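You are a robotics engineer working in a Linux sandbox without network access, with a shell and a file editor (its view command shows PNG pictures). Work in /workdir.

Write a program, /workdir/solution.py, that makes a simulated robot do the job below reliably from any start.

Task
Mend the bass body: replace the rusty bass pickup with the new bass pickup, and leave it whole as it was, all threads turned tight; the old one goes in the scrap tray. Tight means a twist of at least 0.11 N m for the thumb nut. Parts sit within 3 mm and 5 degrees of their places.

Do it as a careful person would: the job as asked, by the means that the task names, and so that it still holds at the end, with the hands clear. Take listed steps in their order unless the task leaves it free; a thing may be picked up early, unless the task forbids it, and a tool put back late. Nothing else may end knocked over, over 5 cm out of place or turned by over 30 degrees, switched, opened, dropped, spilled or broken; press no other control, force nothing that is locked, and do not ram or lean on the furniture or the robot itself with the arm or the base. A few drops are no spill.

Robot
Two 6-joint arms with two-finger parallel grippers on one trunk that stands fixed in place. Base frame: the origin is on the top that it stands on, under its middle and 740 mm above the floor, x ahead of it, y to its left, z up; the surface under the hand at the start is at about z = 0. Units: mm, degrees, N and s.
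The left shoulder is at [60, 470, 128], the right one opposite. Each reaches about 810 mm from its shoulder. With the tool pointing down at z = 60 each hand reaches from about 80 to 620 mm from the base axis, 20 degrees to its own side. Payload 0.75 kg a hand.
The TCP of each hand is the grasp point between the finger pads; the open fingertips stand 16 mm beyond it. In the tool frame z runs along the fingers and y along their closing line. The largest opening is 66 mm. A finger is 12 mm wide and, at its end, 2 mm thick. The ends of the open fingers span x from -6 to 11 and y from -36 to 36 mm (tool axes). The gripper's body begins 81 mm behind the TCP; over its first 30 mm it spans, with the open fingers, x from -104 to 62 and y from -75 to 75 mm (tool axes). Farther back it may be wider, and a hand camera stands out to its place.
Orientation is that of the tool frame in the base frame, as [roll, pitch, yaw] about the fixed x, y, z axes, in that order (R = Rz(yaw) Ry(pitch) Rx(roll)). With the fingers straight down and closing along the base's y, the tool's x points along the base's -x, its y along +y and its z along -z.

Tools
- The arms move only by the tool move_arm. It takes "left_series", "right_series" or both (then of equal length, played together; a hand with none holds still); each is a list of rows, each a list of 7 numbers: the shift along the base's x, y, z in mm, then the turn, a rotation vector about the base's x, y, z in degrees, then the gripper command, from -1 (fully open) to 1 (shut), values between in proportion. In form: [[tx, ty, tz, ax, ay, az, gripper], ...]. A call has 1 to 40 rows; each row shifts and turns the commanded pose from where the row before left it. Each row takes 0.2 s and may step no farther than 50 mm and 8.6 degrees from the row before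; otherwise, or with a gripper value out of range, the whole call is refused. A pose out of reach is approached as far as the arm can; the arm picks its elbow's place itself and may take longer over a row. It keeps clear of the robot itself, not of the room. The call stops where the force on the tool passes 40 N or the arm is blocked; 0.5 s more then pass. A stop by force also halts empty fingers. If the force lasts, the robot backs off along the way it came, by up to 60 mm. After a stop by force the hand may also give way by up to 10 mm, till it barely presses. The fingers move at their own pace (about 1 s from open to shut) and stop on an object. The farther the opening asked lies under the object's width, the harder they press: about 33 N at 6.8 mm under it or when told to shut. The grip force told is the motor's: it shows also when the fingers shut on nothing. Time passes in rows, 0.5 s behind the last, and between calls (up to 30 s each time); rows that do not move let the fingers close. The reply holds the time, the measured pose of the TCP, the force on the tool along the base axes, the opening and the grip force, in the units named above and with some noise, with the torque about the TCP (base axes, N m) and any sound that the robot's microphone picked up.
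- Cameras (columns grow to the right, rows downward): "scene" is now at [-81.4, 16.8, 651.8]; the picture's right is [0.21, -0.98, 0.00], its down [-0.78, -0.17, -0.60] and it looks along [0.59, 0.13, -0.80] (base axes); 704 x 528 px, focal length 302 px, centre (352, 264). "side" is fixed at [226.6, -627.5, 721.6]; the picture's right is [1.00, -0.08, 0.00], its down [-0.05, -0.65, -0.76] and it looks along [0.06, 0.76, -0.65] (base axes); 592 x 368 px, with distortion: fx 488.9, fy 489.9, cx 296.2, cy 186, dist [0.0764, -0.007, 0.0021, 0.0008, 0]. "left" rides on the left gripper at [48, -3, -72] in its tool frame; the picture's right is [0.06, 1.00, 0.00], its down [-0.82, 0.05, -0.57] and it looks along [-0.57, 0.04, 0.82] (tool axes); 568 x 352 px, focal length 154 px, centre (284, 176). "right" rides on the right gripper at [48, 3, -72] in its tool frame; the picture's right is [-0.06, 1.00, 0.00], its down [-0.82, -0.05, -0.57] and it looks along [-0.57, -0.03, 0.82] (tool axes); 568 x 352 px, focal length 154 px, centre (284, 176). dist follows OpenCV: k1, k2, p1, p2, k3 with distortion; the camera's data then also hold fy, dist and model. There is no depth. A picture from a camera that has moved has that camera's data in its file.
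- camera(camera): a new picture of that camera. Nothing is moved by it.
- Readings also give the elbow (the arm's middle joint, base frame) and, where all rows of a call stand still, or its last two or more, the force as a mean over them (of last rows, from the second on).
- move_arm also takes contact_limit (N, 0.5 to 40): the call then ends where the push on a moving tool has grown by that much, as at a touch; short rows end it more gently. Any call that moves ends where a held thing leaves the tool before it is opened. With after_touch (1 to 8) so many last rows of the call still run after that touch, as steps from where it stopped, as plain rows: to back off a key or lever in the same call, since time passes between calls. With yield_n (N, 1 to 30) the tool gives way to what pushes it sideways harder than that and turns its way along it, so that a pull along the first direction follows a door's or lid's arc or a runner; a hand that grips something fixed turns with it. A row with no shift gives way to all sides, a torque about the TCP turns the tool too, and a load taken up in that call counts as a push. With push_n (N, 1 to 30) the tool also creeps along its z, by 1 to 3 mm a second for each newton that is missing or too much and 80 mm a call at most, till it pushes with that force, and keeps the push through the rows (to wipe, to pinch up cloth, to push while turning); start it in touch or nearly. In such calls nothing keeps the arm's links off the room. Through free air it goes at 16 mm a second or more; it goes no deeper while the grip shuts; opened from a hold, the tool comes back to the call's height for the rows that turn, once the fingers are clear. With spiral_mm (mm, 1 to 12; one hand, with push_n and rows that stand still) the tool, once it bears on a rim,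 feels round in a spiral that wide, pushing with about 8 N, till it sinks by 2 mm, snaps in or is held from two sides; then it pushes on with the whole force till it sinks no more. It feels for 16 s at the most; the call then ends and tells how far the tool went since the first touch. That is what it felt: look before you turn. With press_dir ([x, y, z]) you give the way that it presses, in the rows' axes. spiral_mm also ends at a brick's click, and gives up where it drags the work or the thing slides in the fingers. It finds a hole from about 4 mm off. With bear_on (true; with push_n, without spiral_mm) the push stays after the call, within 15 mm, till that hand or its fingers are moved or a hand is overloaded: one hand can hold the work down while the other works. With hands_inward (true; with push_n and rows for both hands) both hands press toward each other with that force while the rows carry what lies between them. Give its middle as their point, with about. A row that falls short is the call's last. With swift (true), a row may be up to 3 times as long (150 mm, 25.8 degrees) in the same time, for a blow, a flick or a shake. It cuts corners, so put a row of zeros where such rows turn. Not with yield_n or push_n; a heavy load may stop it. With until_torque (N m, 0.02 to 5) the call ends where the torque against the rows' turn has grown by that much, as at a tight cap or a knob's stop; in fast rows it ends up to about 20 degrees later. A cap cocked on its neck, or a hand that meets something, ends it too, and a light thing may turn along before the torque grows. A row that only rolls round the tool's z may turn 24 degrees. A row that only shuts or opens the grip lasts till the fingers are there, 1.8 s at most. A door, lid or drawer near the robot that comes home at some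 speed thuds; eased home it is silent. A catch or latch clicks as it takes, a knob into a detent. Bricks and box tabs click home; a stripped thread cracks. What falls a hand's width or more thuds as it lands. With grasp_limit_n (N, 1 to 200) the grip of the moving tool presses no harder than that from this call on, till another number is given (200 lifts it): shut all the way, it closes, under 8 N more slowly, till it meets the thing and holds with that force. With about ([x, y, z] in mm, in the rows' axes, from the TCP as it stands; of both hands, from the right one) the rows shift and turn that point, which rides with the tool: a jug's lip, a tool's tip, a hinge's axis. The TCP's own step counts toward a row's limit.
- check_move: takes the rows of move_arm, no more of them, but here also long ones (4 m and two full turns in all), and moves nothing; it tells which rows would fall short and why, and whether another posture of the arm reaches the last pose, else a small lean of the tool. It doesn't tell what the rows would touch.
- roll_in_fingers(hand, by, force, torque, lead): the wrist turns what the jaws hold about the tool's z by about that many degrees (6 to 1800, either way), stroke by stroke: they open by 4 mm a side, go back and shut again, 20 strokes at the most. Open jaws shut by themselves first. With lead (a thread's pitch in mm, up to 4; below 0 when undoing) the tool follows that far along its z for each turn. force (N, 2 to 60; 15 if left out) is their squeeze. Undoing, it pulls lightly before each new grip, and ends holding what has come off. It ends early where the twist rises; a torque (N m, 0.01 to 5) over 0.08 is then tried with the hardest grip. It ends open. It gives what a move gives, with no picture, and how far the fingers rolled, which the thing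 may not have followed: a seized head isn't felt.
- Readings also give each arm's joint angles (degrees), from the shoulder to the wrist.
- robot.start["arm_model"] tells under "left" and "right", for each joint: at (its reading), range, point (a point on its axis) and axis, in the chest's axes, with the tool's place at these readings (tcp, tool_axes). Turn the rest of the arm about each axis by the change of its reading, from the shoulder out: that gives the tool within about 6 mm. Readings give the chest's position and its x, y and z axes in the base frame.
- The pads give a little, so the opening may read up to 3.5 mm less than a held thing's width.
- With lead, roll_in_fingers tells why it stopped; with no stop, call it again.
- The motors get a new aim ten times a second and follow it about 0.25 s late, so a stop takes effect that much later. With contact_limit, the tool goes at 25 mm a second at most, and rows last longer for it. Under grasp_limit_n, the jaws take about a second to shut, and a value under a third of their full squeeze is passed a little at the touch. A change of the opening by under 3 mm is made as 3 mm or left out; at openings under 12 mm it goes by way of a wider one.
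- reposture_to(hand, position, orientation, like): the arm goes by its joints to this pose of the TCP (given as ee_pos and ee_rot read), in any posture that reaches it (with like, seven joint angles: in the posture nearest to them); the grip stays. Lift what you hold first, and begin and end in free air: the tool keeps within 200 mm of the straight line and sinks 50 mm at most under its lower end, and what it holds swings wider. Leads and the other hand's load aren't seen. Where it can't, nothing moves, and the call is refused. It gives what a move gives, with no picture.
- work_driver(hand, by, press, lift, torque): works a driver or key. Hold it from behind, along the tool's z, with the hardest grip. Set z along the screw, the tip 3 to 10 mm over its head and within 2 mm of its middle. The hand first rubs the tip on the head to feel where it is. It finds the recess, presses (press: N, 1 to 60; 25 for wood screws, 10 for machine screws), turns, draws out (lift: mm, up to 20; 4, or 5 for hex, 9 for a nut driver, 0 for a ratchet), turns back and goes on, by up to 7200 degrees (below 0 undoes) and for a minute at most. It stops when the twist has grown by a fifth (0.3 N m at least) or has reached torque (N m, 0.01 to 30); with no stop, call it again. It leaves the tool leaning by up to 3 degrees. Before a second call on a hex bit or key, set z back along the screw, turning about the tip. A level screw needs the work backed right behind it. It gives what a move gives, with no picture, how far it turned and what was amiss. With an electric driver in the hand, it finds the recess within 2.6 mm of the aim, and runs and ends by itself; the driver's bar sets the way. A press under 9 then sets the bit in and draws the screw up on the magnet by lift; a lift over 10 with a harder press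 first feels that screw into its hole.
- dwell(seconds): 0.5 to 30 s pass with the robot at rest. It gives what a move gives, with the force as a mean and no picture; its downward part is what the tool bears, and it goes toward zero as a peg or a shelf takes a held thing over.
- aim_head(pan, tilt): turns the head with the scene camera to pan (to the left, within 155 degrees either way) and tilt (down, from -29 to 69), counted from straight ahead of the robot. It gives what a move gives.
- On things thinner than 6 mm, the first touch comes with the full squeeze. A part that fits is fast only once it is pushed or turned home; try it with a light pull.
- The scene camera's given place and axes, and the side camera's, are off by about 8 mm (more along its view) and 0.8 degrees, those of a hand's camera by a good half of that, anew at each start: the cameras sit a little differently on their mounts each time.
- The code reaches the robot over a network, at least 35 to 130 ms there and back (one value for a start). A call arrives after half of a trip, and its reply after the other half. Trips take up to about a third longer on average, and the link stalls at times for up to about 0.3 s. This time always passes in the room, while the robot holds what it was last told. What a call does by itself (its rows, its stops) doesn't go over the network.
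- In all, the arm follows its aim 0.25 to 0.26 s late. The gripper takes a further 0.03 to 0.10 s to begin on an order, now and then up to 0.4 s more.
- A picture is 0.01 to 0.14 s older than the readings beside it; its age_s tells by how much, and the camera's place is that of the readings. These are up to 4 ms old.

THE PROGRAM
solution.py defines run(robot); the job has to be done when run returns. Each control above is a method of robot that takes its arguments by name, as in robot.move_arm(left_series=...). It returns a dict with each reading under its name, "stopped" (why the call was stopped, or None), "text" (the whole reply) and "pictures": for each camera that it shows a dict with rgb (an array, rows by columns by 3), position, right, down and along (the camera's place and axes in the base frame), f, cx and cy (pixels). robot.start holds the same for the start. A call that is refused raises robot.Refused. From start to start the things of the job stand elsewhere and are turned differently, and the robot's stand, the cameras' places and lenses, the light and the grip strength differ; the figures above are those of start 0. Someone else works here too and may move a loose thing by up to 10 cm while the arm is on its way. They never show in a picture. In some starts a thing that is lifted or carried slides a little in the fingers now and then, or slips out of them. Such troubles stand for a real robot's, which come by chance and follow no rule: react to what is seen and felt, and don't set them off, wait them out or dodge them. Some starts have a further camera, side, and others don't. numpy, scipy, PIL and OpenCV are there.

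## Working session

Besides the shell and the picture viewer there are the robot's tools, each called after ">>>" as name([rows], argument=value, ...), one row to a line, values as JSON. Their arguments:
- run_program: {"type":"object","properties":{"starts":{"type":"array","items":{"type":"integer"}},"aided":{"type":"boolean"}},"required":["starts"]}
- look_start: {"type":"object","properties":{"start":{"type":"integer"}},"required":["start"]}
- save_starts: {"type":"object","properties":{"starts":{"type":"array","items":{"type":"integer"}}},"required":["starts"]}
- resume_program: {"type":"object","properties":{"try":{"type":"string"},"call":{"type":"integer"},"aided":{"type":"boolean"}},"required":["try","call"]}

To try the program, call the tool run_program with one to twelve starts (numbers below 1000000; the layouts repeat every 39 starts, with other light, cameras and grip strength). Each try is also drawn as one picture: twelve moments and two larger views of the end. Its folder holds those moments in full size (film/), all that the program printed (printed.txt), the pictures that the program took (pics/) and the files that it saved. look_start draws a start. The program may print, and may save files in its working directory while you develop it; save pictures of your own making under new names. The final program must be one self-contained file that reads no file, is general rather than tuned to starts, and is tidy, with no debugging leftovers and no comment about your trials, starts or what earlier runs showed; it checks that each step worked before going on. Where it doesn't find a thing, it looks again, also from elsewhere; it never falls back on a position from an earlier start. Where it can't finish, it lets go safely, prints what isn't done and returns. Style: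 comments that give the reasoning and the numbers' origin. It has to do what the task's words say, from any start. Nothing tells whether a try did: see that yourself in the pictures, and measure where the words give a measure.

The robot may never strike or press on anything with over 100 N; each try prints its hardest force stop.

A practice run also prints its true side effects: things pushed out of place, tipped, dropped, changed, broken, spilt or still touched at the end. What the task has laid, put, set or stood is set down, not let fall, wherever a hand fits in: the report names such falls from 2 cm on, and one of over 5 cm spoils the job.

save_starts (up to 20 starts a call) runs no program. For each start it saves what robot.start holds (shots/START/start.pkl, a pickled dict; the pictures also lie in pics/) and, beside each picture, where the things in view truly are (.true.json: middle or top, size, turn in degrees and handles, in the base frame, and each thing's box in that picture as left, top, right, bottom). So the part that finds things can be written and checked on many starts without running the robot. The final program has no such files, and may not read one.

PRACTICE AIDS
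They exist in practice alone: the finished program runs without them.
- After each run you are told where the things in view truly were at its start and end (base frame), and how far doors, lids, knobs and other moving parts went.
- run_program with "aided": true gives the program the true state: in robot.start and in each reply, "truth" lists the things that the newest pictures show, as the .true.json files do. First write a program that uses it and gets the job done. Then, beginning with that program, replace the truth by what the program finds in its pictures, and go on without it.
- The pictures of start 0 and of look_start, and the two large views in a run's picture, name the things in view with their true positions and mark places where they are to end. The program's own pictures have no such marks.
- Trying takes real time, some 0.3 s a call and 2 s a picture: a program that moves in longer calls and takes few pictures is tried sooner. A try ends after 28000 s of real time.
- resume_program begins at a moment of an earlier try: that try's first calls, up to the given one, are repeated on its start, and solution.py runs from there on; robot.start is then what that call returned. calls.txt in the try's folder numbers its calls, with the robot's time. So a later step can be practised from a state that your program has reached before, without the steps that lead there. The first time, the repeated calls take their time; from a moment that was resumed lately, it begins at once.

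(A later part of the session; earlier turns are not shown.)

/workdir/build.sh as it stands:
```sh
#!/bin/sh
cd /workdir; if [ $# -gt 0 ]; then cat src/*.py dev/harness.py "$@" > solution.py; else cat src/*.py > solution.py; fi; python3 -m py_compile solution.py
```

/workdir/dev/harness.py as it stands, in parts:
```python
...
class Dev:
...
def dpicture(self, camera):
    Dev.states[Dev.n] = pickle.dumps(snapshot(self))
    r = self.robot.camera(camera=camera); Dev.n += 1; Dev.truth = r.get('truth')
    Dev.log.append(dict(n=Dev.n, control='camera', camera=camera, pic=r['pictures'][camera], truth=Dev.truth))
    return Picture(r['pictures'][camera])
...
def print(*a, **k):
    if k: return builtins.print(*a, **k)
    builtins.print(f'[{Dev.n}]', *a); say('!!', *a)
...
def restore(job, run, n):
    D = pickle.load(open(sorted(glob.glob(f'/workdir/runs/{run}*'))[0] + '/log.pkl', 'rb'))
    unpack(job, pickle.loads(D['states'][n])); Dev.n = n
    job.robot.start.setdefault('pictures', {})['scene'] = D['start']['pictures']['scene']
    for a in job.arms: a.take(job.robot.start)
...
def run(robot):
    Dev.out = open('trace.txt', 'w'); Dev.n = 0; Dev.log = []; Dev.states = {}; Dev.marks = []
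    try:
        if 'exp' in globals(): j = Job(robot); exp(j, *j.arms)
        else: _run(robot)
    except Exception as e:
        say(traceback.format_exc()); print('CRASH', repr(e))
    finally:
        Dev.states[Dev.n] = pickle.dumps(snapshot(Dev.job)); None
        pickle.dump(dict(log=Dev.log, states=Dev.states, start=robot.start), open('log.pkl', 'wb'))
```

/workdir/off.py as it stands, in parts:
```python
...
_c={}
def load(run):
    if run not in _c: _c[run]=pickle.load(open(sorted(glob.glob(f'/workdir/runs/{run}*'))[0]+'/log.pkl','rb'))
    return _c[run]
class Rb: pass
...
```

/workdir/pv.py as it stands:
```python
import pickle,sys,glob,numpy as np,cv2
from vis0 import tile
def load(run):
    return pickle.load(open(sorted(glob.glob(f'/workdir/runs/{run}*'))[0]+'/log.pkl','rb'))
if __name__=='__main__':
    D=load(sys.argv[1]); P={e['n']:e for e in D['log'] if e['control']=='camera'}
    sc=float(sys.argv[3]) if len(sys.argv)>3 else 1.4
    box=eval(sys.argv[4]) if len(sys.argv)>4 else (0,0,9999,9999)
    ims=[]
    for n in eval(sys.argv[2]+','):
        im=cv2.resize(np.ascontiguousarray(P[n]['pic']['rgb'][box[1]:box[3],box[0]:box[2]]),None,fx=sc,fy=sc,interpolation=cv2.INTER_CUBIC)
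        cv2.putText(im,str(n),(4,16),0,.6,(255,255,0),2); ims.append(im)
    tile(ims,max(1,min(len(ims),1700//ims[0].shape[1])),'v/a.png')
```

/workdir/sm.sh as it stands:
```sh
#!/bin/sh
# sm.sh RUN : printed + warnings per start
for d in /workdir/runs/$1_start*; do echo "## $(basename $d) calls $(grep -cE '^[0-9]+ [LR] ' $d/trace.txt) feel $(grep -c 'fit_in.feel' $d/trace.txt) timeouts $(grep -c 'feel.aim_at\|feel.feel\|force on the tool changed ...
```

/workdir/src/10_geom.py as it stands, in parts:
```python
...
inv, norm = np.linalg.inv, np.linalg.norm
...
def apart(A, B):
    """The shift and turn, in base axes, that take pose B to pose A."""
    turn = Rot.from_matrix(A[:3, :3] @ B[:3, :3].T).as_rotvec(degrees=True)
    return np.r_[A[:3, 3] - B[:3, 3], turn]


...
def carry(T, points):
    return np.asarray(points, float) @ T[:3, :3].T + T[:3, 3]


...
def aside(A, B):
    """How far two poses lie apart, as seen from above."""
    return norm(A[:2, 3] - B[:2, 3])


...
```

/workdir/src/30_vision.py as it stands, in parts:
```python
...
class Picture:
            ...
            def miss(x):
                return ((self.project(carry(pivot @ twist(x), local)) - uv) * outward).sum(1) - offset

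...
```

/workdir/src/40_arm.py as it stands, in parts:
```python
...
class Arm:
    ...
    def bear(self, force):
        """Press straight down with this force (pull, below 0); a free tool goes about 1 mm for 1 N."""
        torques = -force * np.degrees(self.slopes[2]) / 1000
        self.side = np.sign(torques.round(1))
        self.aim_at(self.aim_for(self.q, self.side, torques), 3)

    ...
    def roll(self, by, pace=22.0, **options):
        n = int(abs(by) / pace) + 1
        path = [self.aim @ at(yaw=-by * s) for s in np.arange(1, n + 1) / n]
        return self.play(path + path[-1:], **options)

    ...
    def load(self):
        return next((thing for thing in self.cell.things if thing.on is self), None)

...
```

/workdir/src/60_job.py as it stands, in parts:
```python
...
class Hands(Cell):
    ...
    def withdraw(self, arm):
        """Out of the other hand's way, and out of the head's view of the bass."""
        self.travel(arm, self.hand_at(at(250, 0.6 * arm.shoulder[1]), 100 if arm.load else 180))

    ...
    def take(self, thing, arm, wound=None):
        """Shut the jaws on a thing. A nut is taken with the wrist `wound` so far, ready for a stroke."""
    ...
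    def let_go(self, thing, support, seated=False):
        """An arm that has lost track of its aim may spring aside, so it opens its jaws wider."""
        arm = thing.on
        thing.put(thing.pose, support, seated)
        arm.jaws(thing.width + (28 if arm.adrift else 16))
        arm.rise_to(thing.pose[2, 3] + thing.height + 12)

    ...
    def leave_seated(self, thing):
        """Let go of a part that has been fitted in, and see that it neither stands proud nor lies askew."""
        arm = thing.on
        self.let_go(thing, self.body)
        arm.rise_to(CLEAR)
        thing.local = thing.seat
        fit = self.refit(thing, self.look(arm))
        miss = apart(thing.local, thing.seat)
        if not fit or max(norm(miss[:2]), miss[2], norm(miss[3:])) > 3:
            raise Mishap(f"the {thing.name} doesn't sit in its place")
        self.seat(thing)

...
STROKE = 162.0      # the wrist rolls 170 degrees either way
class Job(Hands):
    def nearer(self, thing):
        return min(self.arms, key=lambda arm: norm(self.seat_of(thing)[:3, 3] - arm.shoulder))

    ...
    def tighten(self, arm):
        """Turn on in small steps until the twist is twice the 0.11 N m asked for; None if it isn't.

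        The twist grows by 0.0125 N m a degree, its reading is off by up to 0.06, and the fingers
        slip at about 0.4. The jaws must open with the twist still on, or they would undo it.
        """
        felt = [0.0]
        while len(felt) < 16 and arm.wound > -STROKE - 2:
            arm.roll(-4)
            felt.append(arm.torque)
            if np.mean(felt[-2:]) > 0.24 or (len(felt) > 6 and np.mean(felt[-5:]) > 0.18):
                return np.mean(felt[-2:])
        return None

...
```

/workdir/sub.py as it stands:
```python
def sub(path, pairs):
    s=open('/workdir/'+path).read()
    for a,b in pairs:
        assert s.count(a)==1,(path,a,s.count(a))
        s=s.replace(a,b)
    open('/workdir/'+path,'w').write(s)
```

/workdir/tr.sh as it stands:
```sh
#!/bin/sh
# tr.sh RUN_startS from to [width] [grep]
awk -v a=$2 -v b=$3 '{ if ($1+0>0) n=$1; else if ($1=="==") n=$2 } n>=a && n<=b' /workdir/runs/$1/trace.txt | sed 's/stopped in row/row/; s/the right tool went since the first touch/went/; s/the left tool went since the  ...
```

```bash
cd /workdir; grep -B1 -A1 -h "refit new pickup" runs/031_start*/trace.txt | grep -A3 "rise_to" | grep refit | cut -c1-100; ./tr.sh 031_start10 305 345 130; ./tr.sh 031_start10 632 666 130
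```

```text
305   look [-0.3 -0.3 -0.3 -0.1 0.1 -0.1] 141/154 
305   refit new pickup [-0.3 0.0 0.3 0.2 0.3 -0.1] 91/111 
306 L fit_in.settle *[-0.4 38.4 45.0|-0.3 0.5 -0.2] F[2 -3 -1] g33.3 
307 L fit_in.settle *[0.7 39.5 44.4|-0.2 0.4 0.1] F[2 -4 -1] g33.3 
308 L fit_in.dip *[0.3 41.7 39.0|0.2 -0.2 0.2] F[-0 2 1] g33.3 
309 L fit_in.bear *[0.0 41.4 36.4|0.1 -0.2 0.0] F[-0 0 1] g33.3 
310 L fit_in.bear *[-0.5 41.5 35.2|0.2 -0.3 0.0] F[2 -2 -0] g33.3 
311 L fit_in.bear *[-0.3 41.6 31.9|0.2 -0.3 0.0] F[3 -4 2] g33.3 
312 L fit_in.bear *[-0.2 41.6 29.4|0.2 -0.2 0.0] F[2 -4 2] g33.3 
313 L new_in.bear *[-0.1 41.5 28.1|0.2 -0.3 0.0] F[0 -2 2] g33.3 
314 L let_go.jaws [-1.9 42.5 40.9|-0.1 -0.6 0.0] F[-1 1 -1] g49.3 
315 L rise_to.go [-2.0 42.2 66.3|0.2 -0.8 -0.1] F[0 -1 -3] g49.3 
316 L rise_to.go [-2.6 42.4 85.1|0.2 -0.8 -0.1] F[1 -1 -2] g49.3 
317   look [0.2 0.1 0.2 0.1 -0.1 0.1] 169/185 
317   refit new pickup [1.4 0.3 -2.0 -1.0 -3.3 -0.2] 96/102 
!! the new pickup doesn't sit in its place; trying again
318 L back_off.jaws [-1.9 42.1 86.4|-0.1 -0.8 0.0] F[2 -3 -0] g59.3 
319 L travel.go [18.8 41.1 98.5|-0.4 0.4 -0.3] F[-4 6 -2] g49.3 
320   look [0.4 -0.2 0.0 0.1 0.2 0.1] 241/266 
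320   cand new pickup [333 12 40 0]
320   refit new pickup [] 108/119 FAILED
320   refit new pickup [-0.7 0.1 0.5 0.3 0.2 0.1] 107/119 
321 L take.go [-2.3 40.5 62.1|-2.5 0.7 -0.3] F[3 -7 -0] g49.3 
322   look [-0.4 0.5 -0.1 -0.1 -0.1 -0.1] 138/153 
322   refit new pickup [0.8 0.3 -1.5 0.5 1.0 0.2] 86/102 
323 L take.go [1.5 41.6 43.9|-2.1 0.4 0.4] F[-1 1 1] g49.3 
324   look [-0.1 -0.6 -0.1 0.2 0.1 0.0] 130/145 
324   refit new pickup [-0.9 0.0 1.3 0.1 1.0 0.2] 82/102 
325 L take.settle [1.0 40.7 43.3|-1.6 0.7 0.4] F[2 -2 -0] g49.3 
326 L take.jaws [0.5 41.2 42.2|-1.5 0.6 0.4] F[2 -2 0] g33.3 
327 L rise_to.go *[1.0 40.5 80.2|-0.7 -0.2 0.2] F[0 0 -4] g33.3 
328 L rise_to.go *[-0.2 42.5 84.2|-0.7 -0.1 0.2] F[1 -1 -3] g33.3 
329 L bring.go *[0.9 38.6 88.8|-0.6 0.3 0.2] F[-3 6 -2] g33.3 
330   look [0.0 0.1 0.2 0.0 -0.1 0.1] 200/208 
330   refit new pickup [-1.0 0.2 1.1 0.0 0.8 -0.1] 92/113 
331 L fit_in.go *[0.2 39.3 50.9|-0.1 0.8 0.1] F[0 0 0] g33.3 
332   look [-0.2 0.1 -0.2 -0.1 0.0 -0.1] 135/148 
332   refit new pickup [0.0 0.3 0.1 0.5 0.0 0.0] 78/113 
333 L fit_in.settle *[0.2 39.5 44.6|-0.3 0.6 0.0] F[1 -4 0] g33.3 
334 L fit_in.dip *[-0.8 41.3 38.9|0.0 0.1 0.1] F[-1 1 1] g33.3 
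335 L fit_in.bear *[-0.7 41.7 34.5|0.1 -0.1 0.2] F[3 -3 1] g33.3 
336 L fit_in.bear *[-0.4 41.8 32.2|0.0 -0.1 0.2] F[3 -4 2] g33.3 
337 L fit_in.bear *[-0.5 41.6 30.5|0.0 -0.1 0.2] F[2 -4 2] g33.3 
338 L new_in.bear *[-0.4 41.8 29.1|0.1 -0.2 0.2] F[2 -2 1] g33.3 
339 L let_go.jaws [-0.5 42.7 40.8|-0.9 0.4 0.4] F[1 -1 2] g49.3 
340 L rise_to.go [-1.3 42.3 67.4|-0.9 0.2 0.4] F[2 -1 -2] g49.3 
341 L rise_to.go [-1.3 41.2 84.8|-0.8 0.2 0.3] F[1 -0 -2] g49.3 
342   look [0.4 -0.1 0.0 0.0 -0.1 0.0] 169/187 
342   refit new pickup [1.2 0.9 -1.8 0.0 -3.1 -0.5] 91/102 
!! the new pickup doesn't sit in its place; trying again
343 L back_off.jaws [-0.5 40.5 86.4|-1.1 0.4 0.4] F[3 -4 -1] g59.3 
344 L travel.go [17.6 41.8 97.4|-0.5 0.3 -0.3] F[-2 7 -2] g49.3 
345   look [0.0 -0.2 0.0 0.1 0.2 0.0] 240/263 
345   cand new pickup [332 13 40 0]
345   refit new pickup [] 102/119 FAILED
345   refit new pickup [-0.6 -0.3 0.4 -0.7 0.1 0.1] 100/119 
632 L take.settle [67.9 79.5 49.9|-0.4 0.1 109.7] F[2 -3 1] g32.8 
633 L take.settle [68.9 81.4 48.6|-0.3 -0.1 109.7] F[1 -2 1] g32.8 
634 L take.jaws [67.9 81.2 46.1|-0.2 0.1 109.8] F[3 -4 3] g17.5 
635 L nut_on.bear *[68.0 81.0 43.3|-0.1 0.3 110.0] F[2 -1 8] g17.5 
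636 L wind.roll *[70.6 84.2 42.3|0.0 0.7 -136.9] F[3 -2 3] M-0.2 g16.7 row 22: the torque grew by the amount asked!
637 L tighten.roll *[70.6 84.1 42.3|-0.1 0.7 -137.7] F[2 -2 4] M0.21 g16.7 
638 L tighten.roll *[70.7 84.0 42.3|0.0 0.7 -141.8] F[2 -1 3] M0.21 g16.5 
639 L tighten.roll *[71.5 83.9 42.1|-0.2 0.7 -146.4] F[2 -2 1] M0.14 g16.3 
640 L tighten.roll *[72.3 84.4 42.1|-0.3 0.8 -150.0] F[2 -2 2] M0.15 g16.2 
641 L tighten.roll *[75.8 84.7 42.2|-0.6 1.1 -154.9] F[5 -4 0] g13.3 
642 L tighten.roll *[77.1 85.2 42.5|-0.8 1.2 -157.8] F[6 -5 0] M0.17 g12.4 
643 L tighten.roll *[78.4 84.4 42.7|-1.1 1.3 -162.8] F[9 -8 1] g10.2 
!! the thumb nut slipped out of the fingers; trying again
644 L back_off.jaws [78.5 83.8 45.4|-1.3 1.4 -163.6] F[2 -2 1] g31.6 
645 L rise_to.go [77.9 81.9 83.8|-1.2 1.3 -162.5] F[0 -0 -2] g31.6 
646 L take.go [72.3 81.1 73.8|0.1 1.3 35.5] F[0 -1 2] g31.6 
647 L take.go [68.9 82.5 59.8|0.2 0.5 110.3] F[2 -2 1] g31.6 
648   look [0.2 0.0 -0.6 -0.3 0.0 0.0] 210/306 
649 L take.go [68.1 80.8 50.3|0.0 0.2 110.2] F[-1 1 1] g31.6 
650   look [0.3 -0.1 0.8 0.1 0.0 -0.2] 198/291 
651 L take.settle [68.7 80.0 48.9|-0.2 0.3 109.9] F[1 -1 0] g31.6 
652 L take.settle [67.8 81.2 46.3|0.0 0.2 109.9] F[4 -3 0] g31.6 
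653 L take.jaws [68.0 80.9 46.0|-0.3 0.1 109.8] F[2 -2 2] g17.9 
654 L nut_on.bear *[67.9 81.0 42.8|0.0 0.1 110.1] F[2 -2 8] g17.9 
655 L wind.roll *[68.1 79.4 42.3|-0.2 0.4 106.6] F[3 -3 -1] M-0.25 g17.7 row 2: the torque grew by the amount asked!
656 L tighten.roll *[68.0 79.2 42.4|-0.2 0.4 105.1] F[-0 -1 1] g17.5 
657 L tighten.roll *[67.8 78.9 42.4|-0.3 0.3 101.4] F[1 -1 -0] g17.2 
658 L tighten.roll *[67.7 78.9 42.4|-0.3 0.4 97.3] F[-0 -0 -0] g16.8 
659 L tighten.roll *[67.5 78.9 42.5|-0.3 0.3 93.6] F[-1 -0 1] g16.7 
660 L tighten.roll *[67.6 79.5 42.6|-0.1 0.2 89.8] F[-0 0 -0] M0.15 g16.7 
661 L tighten.roll *[67.7 79.4 42.5|-0.2 0.2 86.6] F[3 -4 5] M0.27 g16.7 
662 L tighten.roll *[67.6 79.0 42.4|-0.4 0.4 82.7] F[4 -5 4] M0.29 g16.7 
663 L let_go.jaws [67.5 78.5 45.4|-0.6 0.7 82.5] F[2 -3 0] g44.5 
664 L rise_to.go [67.2 80.6 60.8|-0.4 -0.1 84.8] F[1 0 -1] g44.5 
665 L rise_to.go [67.0 78.1 66.3|-0.4 0.8 82.6] F[1 -1 -2] g44.5 
!! thumb nut tightened with 0.28 N m
== 665 (9, knob_on
666 L rise_to.go [67.2 77.6 84.2|-0.4 1.0 82.7] F[1 -1 -2] g35.5 
```

```bash
cd /workdir; cat > tq.py <<'E'
import pickle,glob,sys,re,numpy as np
for d in sorted(sum([glob.glob(f'runs/{p}_start*') for p in sys.argv[1:]],[])):
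    D=pickle.load(open(d+'/log.pkl','rb')); L={e['n']:e for e in D['log']}
    out='';free=[]
    for l in open(d+'/trace.txt'):
        m=re.match(r'(\d+) ([LR]) (\S+) \*?\[([^|]*)\|[^\]]* (\S+)\] F\[.*\] M(\S+) g(\S+)',l)
        if not m: continue
        n=int(m[1]); h='left' if m[2]=='L' else 'right'
        if m[3]=='wind.roll' and 'until_torque' in L[n]['a']:
            if L[n]['r']['stopped']:
                out+=f"\n  {m[2]} grip {L[n]['r'][h+'_gripper_force']:.0f} free {np.round(np.array(free)*100).astype(int).tolist()} stop {float(m[6])*100:.0f}:"; free=[]
            else: free.append(float(m[6]))
        if m[3]=='tighten.roll': out+=f" {float(m[6])*100:.0f}"+(f"(g{m[7]})" if float(m[7])<16 else '')
    print(d[5:],out)
E
python3 tq.py 028 031
```

```text
028_start11 
  R grip 33 free [-1, 1, 6, 1, 0] stop -22: 18 26 31
  L grip 33 free [5, 1, 6, 6, 0] stop -16: 20 25 24
028_start25 
  R grip 33 free [2, 1, 0, 6, -2] stop -17: 20 24 27
  L grip 32 free [-2, -1, -1, 4, -2] stop -8: 24 36
028_start4 
  R grip 33 free [2, -2, -1, -1, 0] stop -16: 23 18 30 35
028_start7 
  R grip 33 free [2, 0, 6, 3, 6] stop -14: 18 24 30
  L grip 33 free [-1, -3, 5, 2, 2] stop -18: 22 20 25 26
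031_start10 
  R grip 32 free [0, 1, 2, 4, 6] stop -21: 20 28
  L grip 32 free [3, -1, 1, 2, 4] stop -20: 21 21 14 15 3(g13.3) 17(g12.4) -6(g10.2)
  L grip 32 free [] stop -25: 9 4 6 9 15 27 29
031_start12 
  R grip 33 free [0, 5, 4, 1, 7] stop -14: 15 23 27
  L grip 33 free [7, 1, 2, 6, 6] stop -14: 15 20 20 29
031_start13 
  R grip 33 free [0, 2, 3, 1, 2] stop -10: 16 20 21 25 33
  L grip 33 free [3, 3, 3, 1, 3] stop -17: 21 25 26
031_start14 
  R grip 33 free [1, 3, 4, 0, 2] stop -18: 17 25 29
  L grip 33 free [4, 3, 1, 1, 3] stop -14: 17 22 24 23 24 28
031_start4 
  R grip 33 free [1, 2, 3, 1, 5] stop -25: 21 28
  L grip 33 free [2, -1, 1, 1, 1] stop -17: 23 19 23 26
031_start6 
  R grip 33 free [1, 3, 5, 0, 0] stop -20: 21 29
  L grip 33 free [-1, 5, 1, 2, 1] stop -20: 18 24 23 26
031_start8 
  R grip 33 free [5, 0, 6, 9, 3] stop -12: 19 20 28
  L grip 33 free [0, 6, 3, 5, 1] stop -16: 21 24 25
031_start9 
  R grip 33 free [4, 2, 1, 3, 6] stop -3: 8 14 10 18 25 30
  L grip 33 free [2, 2, -2, 3, 1] stop -18: 16 26 28
```

```bash
cd /workdir; python3 - <<'E'
from sub import sub
sub('src/60_job.py',[
('''        miss = apart(thing.local, thing.seat)
        if not fit or max(norm(miss[:2]), miss[2], norm(miss[3:])) > 3:
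''','''        # A part that is caught on a rim or a stud stands 10 mm or more proud there.
        proud = carry(inv(thing.seat) @ thing.local, np.pad(thing.prisms[0].corners, [(0, 0), (0, 1)]))[:, 2].max()
        if not fit or proud > 5 or aside(thing.local, thing.seat) > 3.5:
'''),
('''        while len(felt) < 16 and arm.wound > -STROKE - 2:
''','''        while len(felt) < 16 and arm.wound > -STROKE - 2 and arm.gap > arm.load.width - 2:
'''),
])
E
cat > dev/t1.py <<'E'

def exp(j,L,R):
    restore(j,'031_start14',585)
    for nut in j.nuts:
        a=j.nearer(nut)
        j.take(nut,a,-STROKE); a.bear(0); M=[]
        for k in range(14):
            a.roll(2); M.append(a.torque)
        print(M)
        j.let_go(nut,j.body,True); j.withdraw(a)
E
./build.sh dev/t1.py; tail -2 runs/031_start14/calls.txt
```

```text
584 1054.2 s move_arm
585 1055.3 s move_arm
```

>>> resume_program(try="031_start14", call=585, aided=true)

```text
start 14: the program ran to its end; ended at 1130 s after 54 calls; force stops 0; side effects: none; picture: runs/032_start14/film.png
truly, at the start (base frame, mm): bass pickguard middle [326.0, -40.0, 49.0], turned -90.0 degrees; bass pickup middle [335.0, -70.0, 42.0], turned -90.0 degrees; bass pickup middle [331.0, 364.0, 14.0], turned 90.0 degrees; thumb nut middle [403.0, 51.0, 48.0], turned -90.0 degrees; thumb nut middle [263.0, -107.0, 48.0], turned -90.0 degrees; volume knob middle [253.0, 43.0, 53.0], turned -90.0 degrees; rusty bass pickup middle [335.0, 10.0, 42.0], turned -90.0 degrees; scrap tray top [272.0, 254.0, 4.0], turned 70.0 degrees; bass body middle [336.0, -23.0, 27.0], turned -90.0 degrees; bushing nut middle [275.0, -275.0, 20.0], turned -90.0 degrees; bushing nut middle [225.0, -275.0, 20.0], turned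 -90.0 degrees; string retainer middle [321.0, -275.0, 14.0], turned 180.0 degrees; scrap tray middle [272.0, 254.0, 12.0], turned 70.0 degrees; parts board middle [295.0, -305.0, 10.0], turned -90.0 degrees; string nut middle [365.0, -305.0, 18.0], turned 0.0 degrees; bushing nut middle [275.0, -330.0, 20.0], turned -90.0 degrees
truly, at the end (base frame, mm): bass pickguard middle [326.0, -41.0, 49.0], turned -89.0 degrees; bass pickup middle [335.0, -72.0, 42.0], turned -89.0 degrees; bass pickup middle [334.0, 8.0, 42.0], turned 91.0 degrees; thumb nut middle [401.0, 51.0, 48.0], turned -56.0 degrees; thumb nut middle [263.0, -109.0, 48.0], turned -15.0 degrees; volume knob middle [251.0, 41.0, 53.0], turned -90.0 degrees; rusty bass pickup middle [268.0, 257.0, 18.0], turned -110.0 degrees; scrap tray top [272.0, 254.0, 4.0], turned 70.0 degrees; bushing nut middle [275.0, -275.0, 20.0], turned -90.0 degrees; bushing nut middle [225.0, -275.0, 20.0], turned -90.0 degrees; bushing nut middle [275.0, -330.0, 20.0], turned -90.0 degrees; bushing nut middle [225.0, -330.0, 20.0], turned -90.0 degrees; scrap tray middle [272.0, 254.0, 12.0], turned 70.0 degrees; string retainer middle [321.0, -275.0, 14.0], turned 180.0 degrees; parts board middle [295.0, -305.0, 10.0], turned -90.0 degrees; truss rod cover middle [321.0, -329.0, 17.0], turned -90.0 degrees
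[608] [-0.25, -0.25, -0.22, -0.18, -0.18, -0.17, -0.13, -0.12, -0.11, -0.11, -0.18, -0.15, -0.12, 0.03]
[635] [-0.28, -0.28, -0.22, -0.25, -0.19, -0.2, -0.15, -0.16, -0.12, -0.13, -0.12, -0.1, -0.04, -0.06]
```

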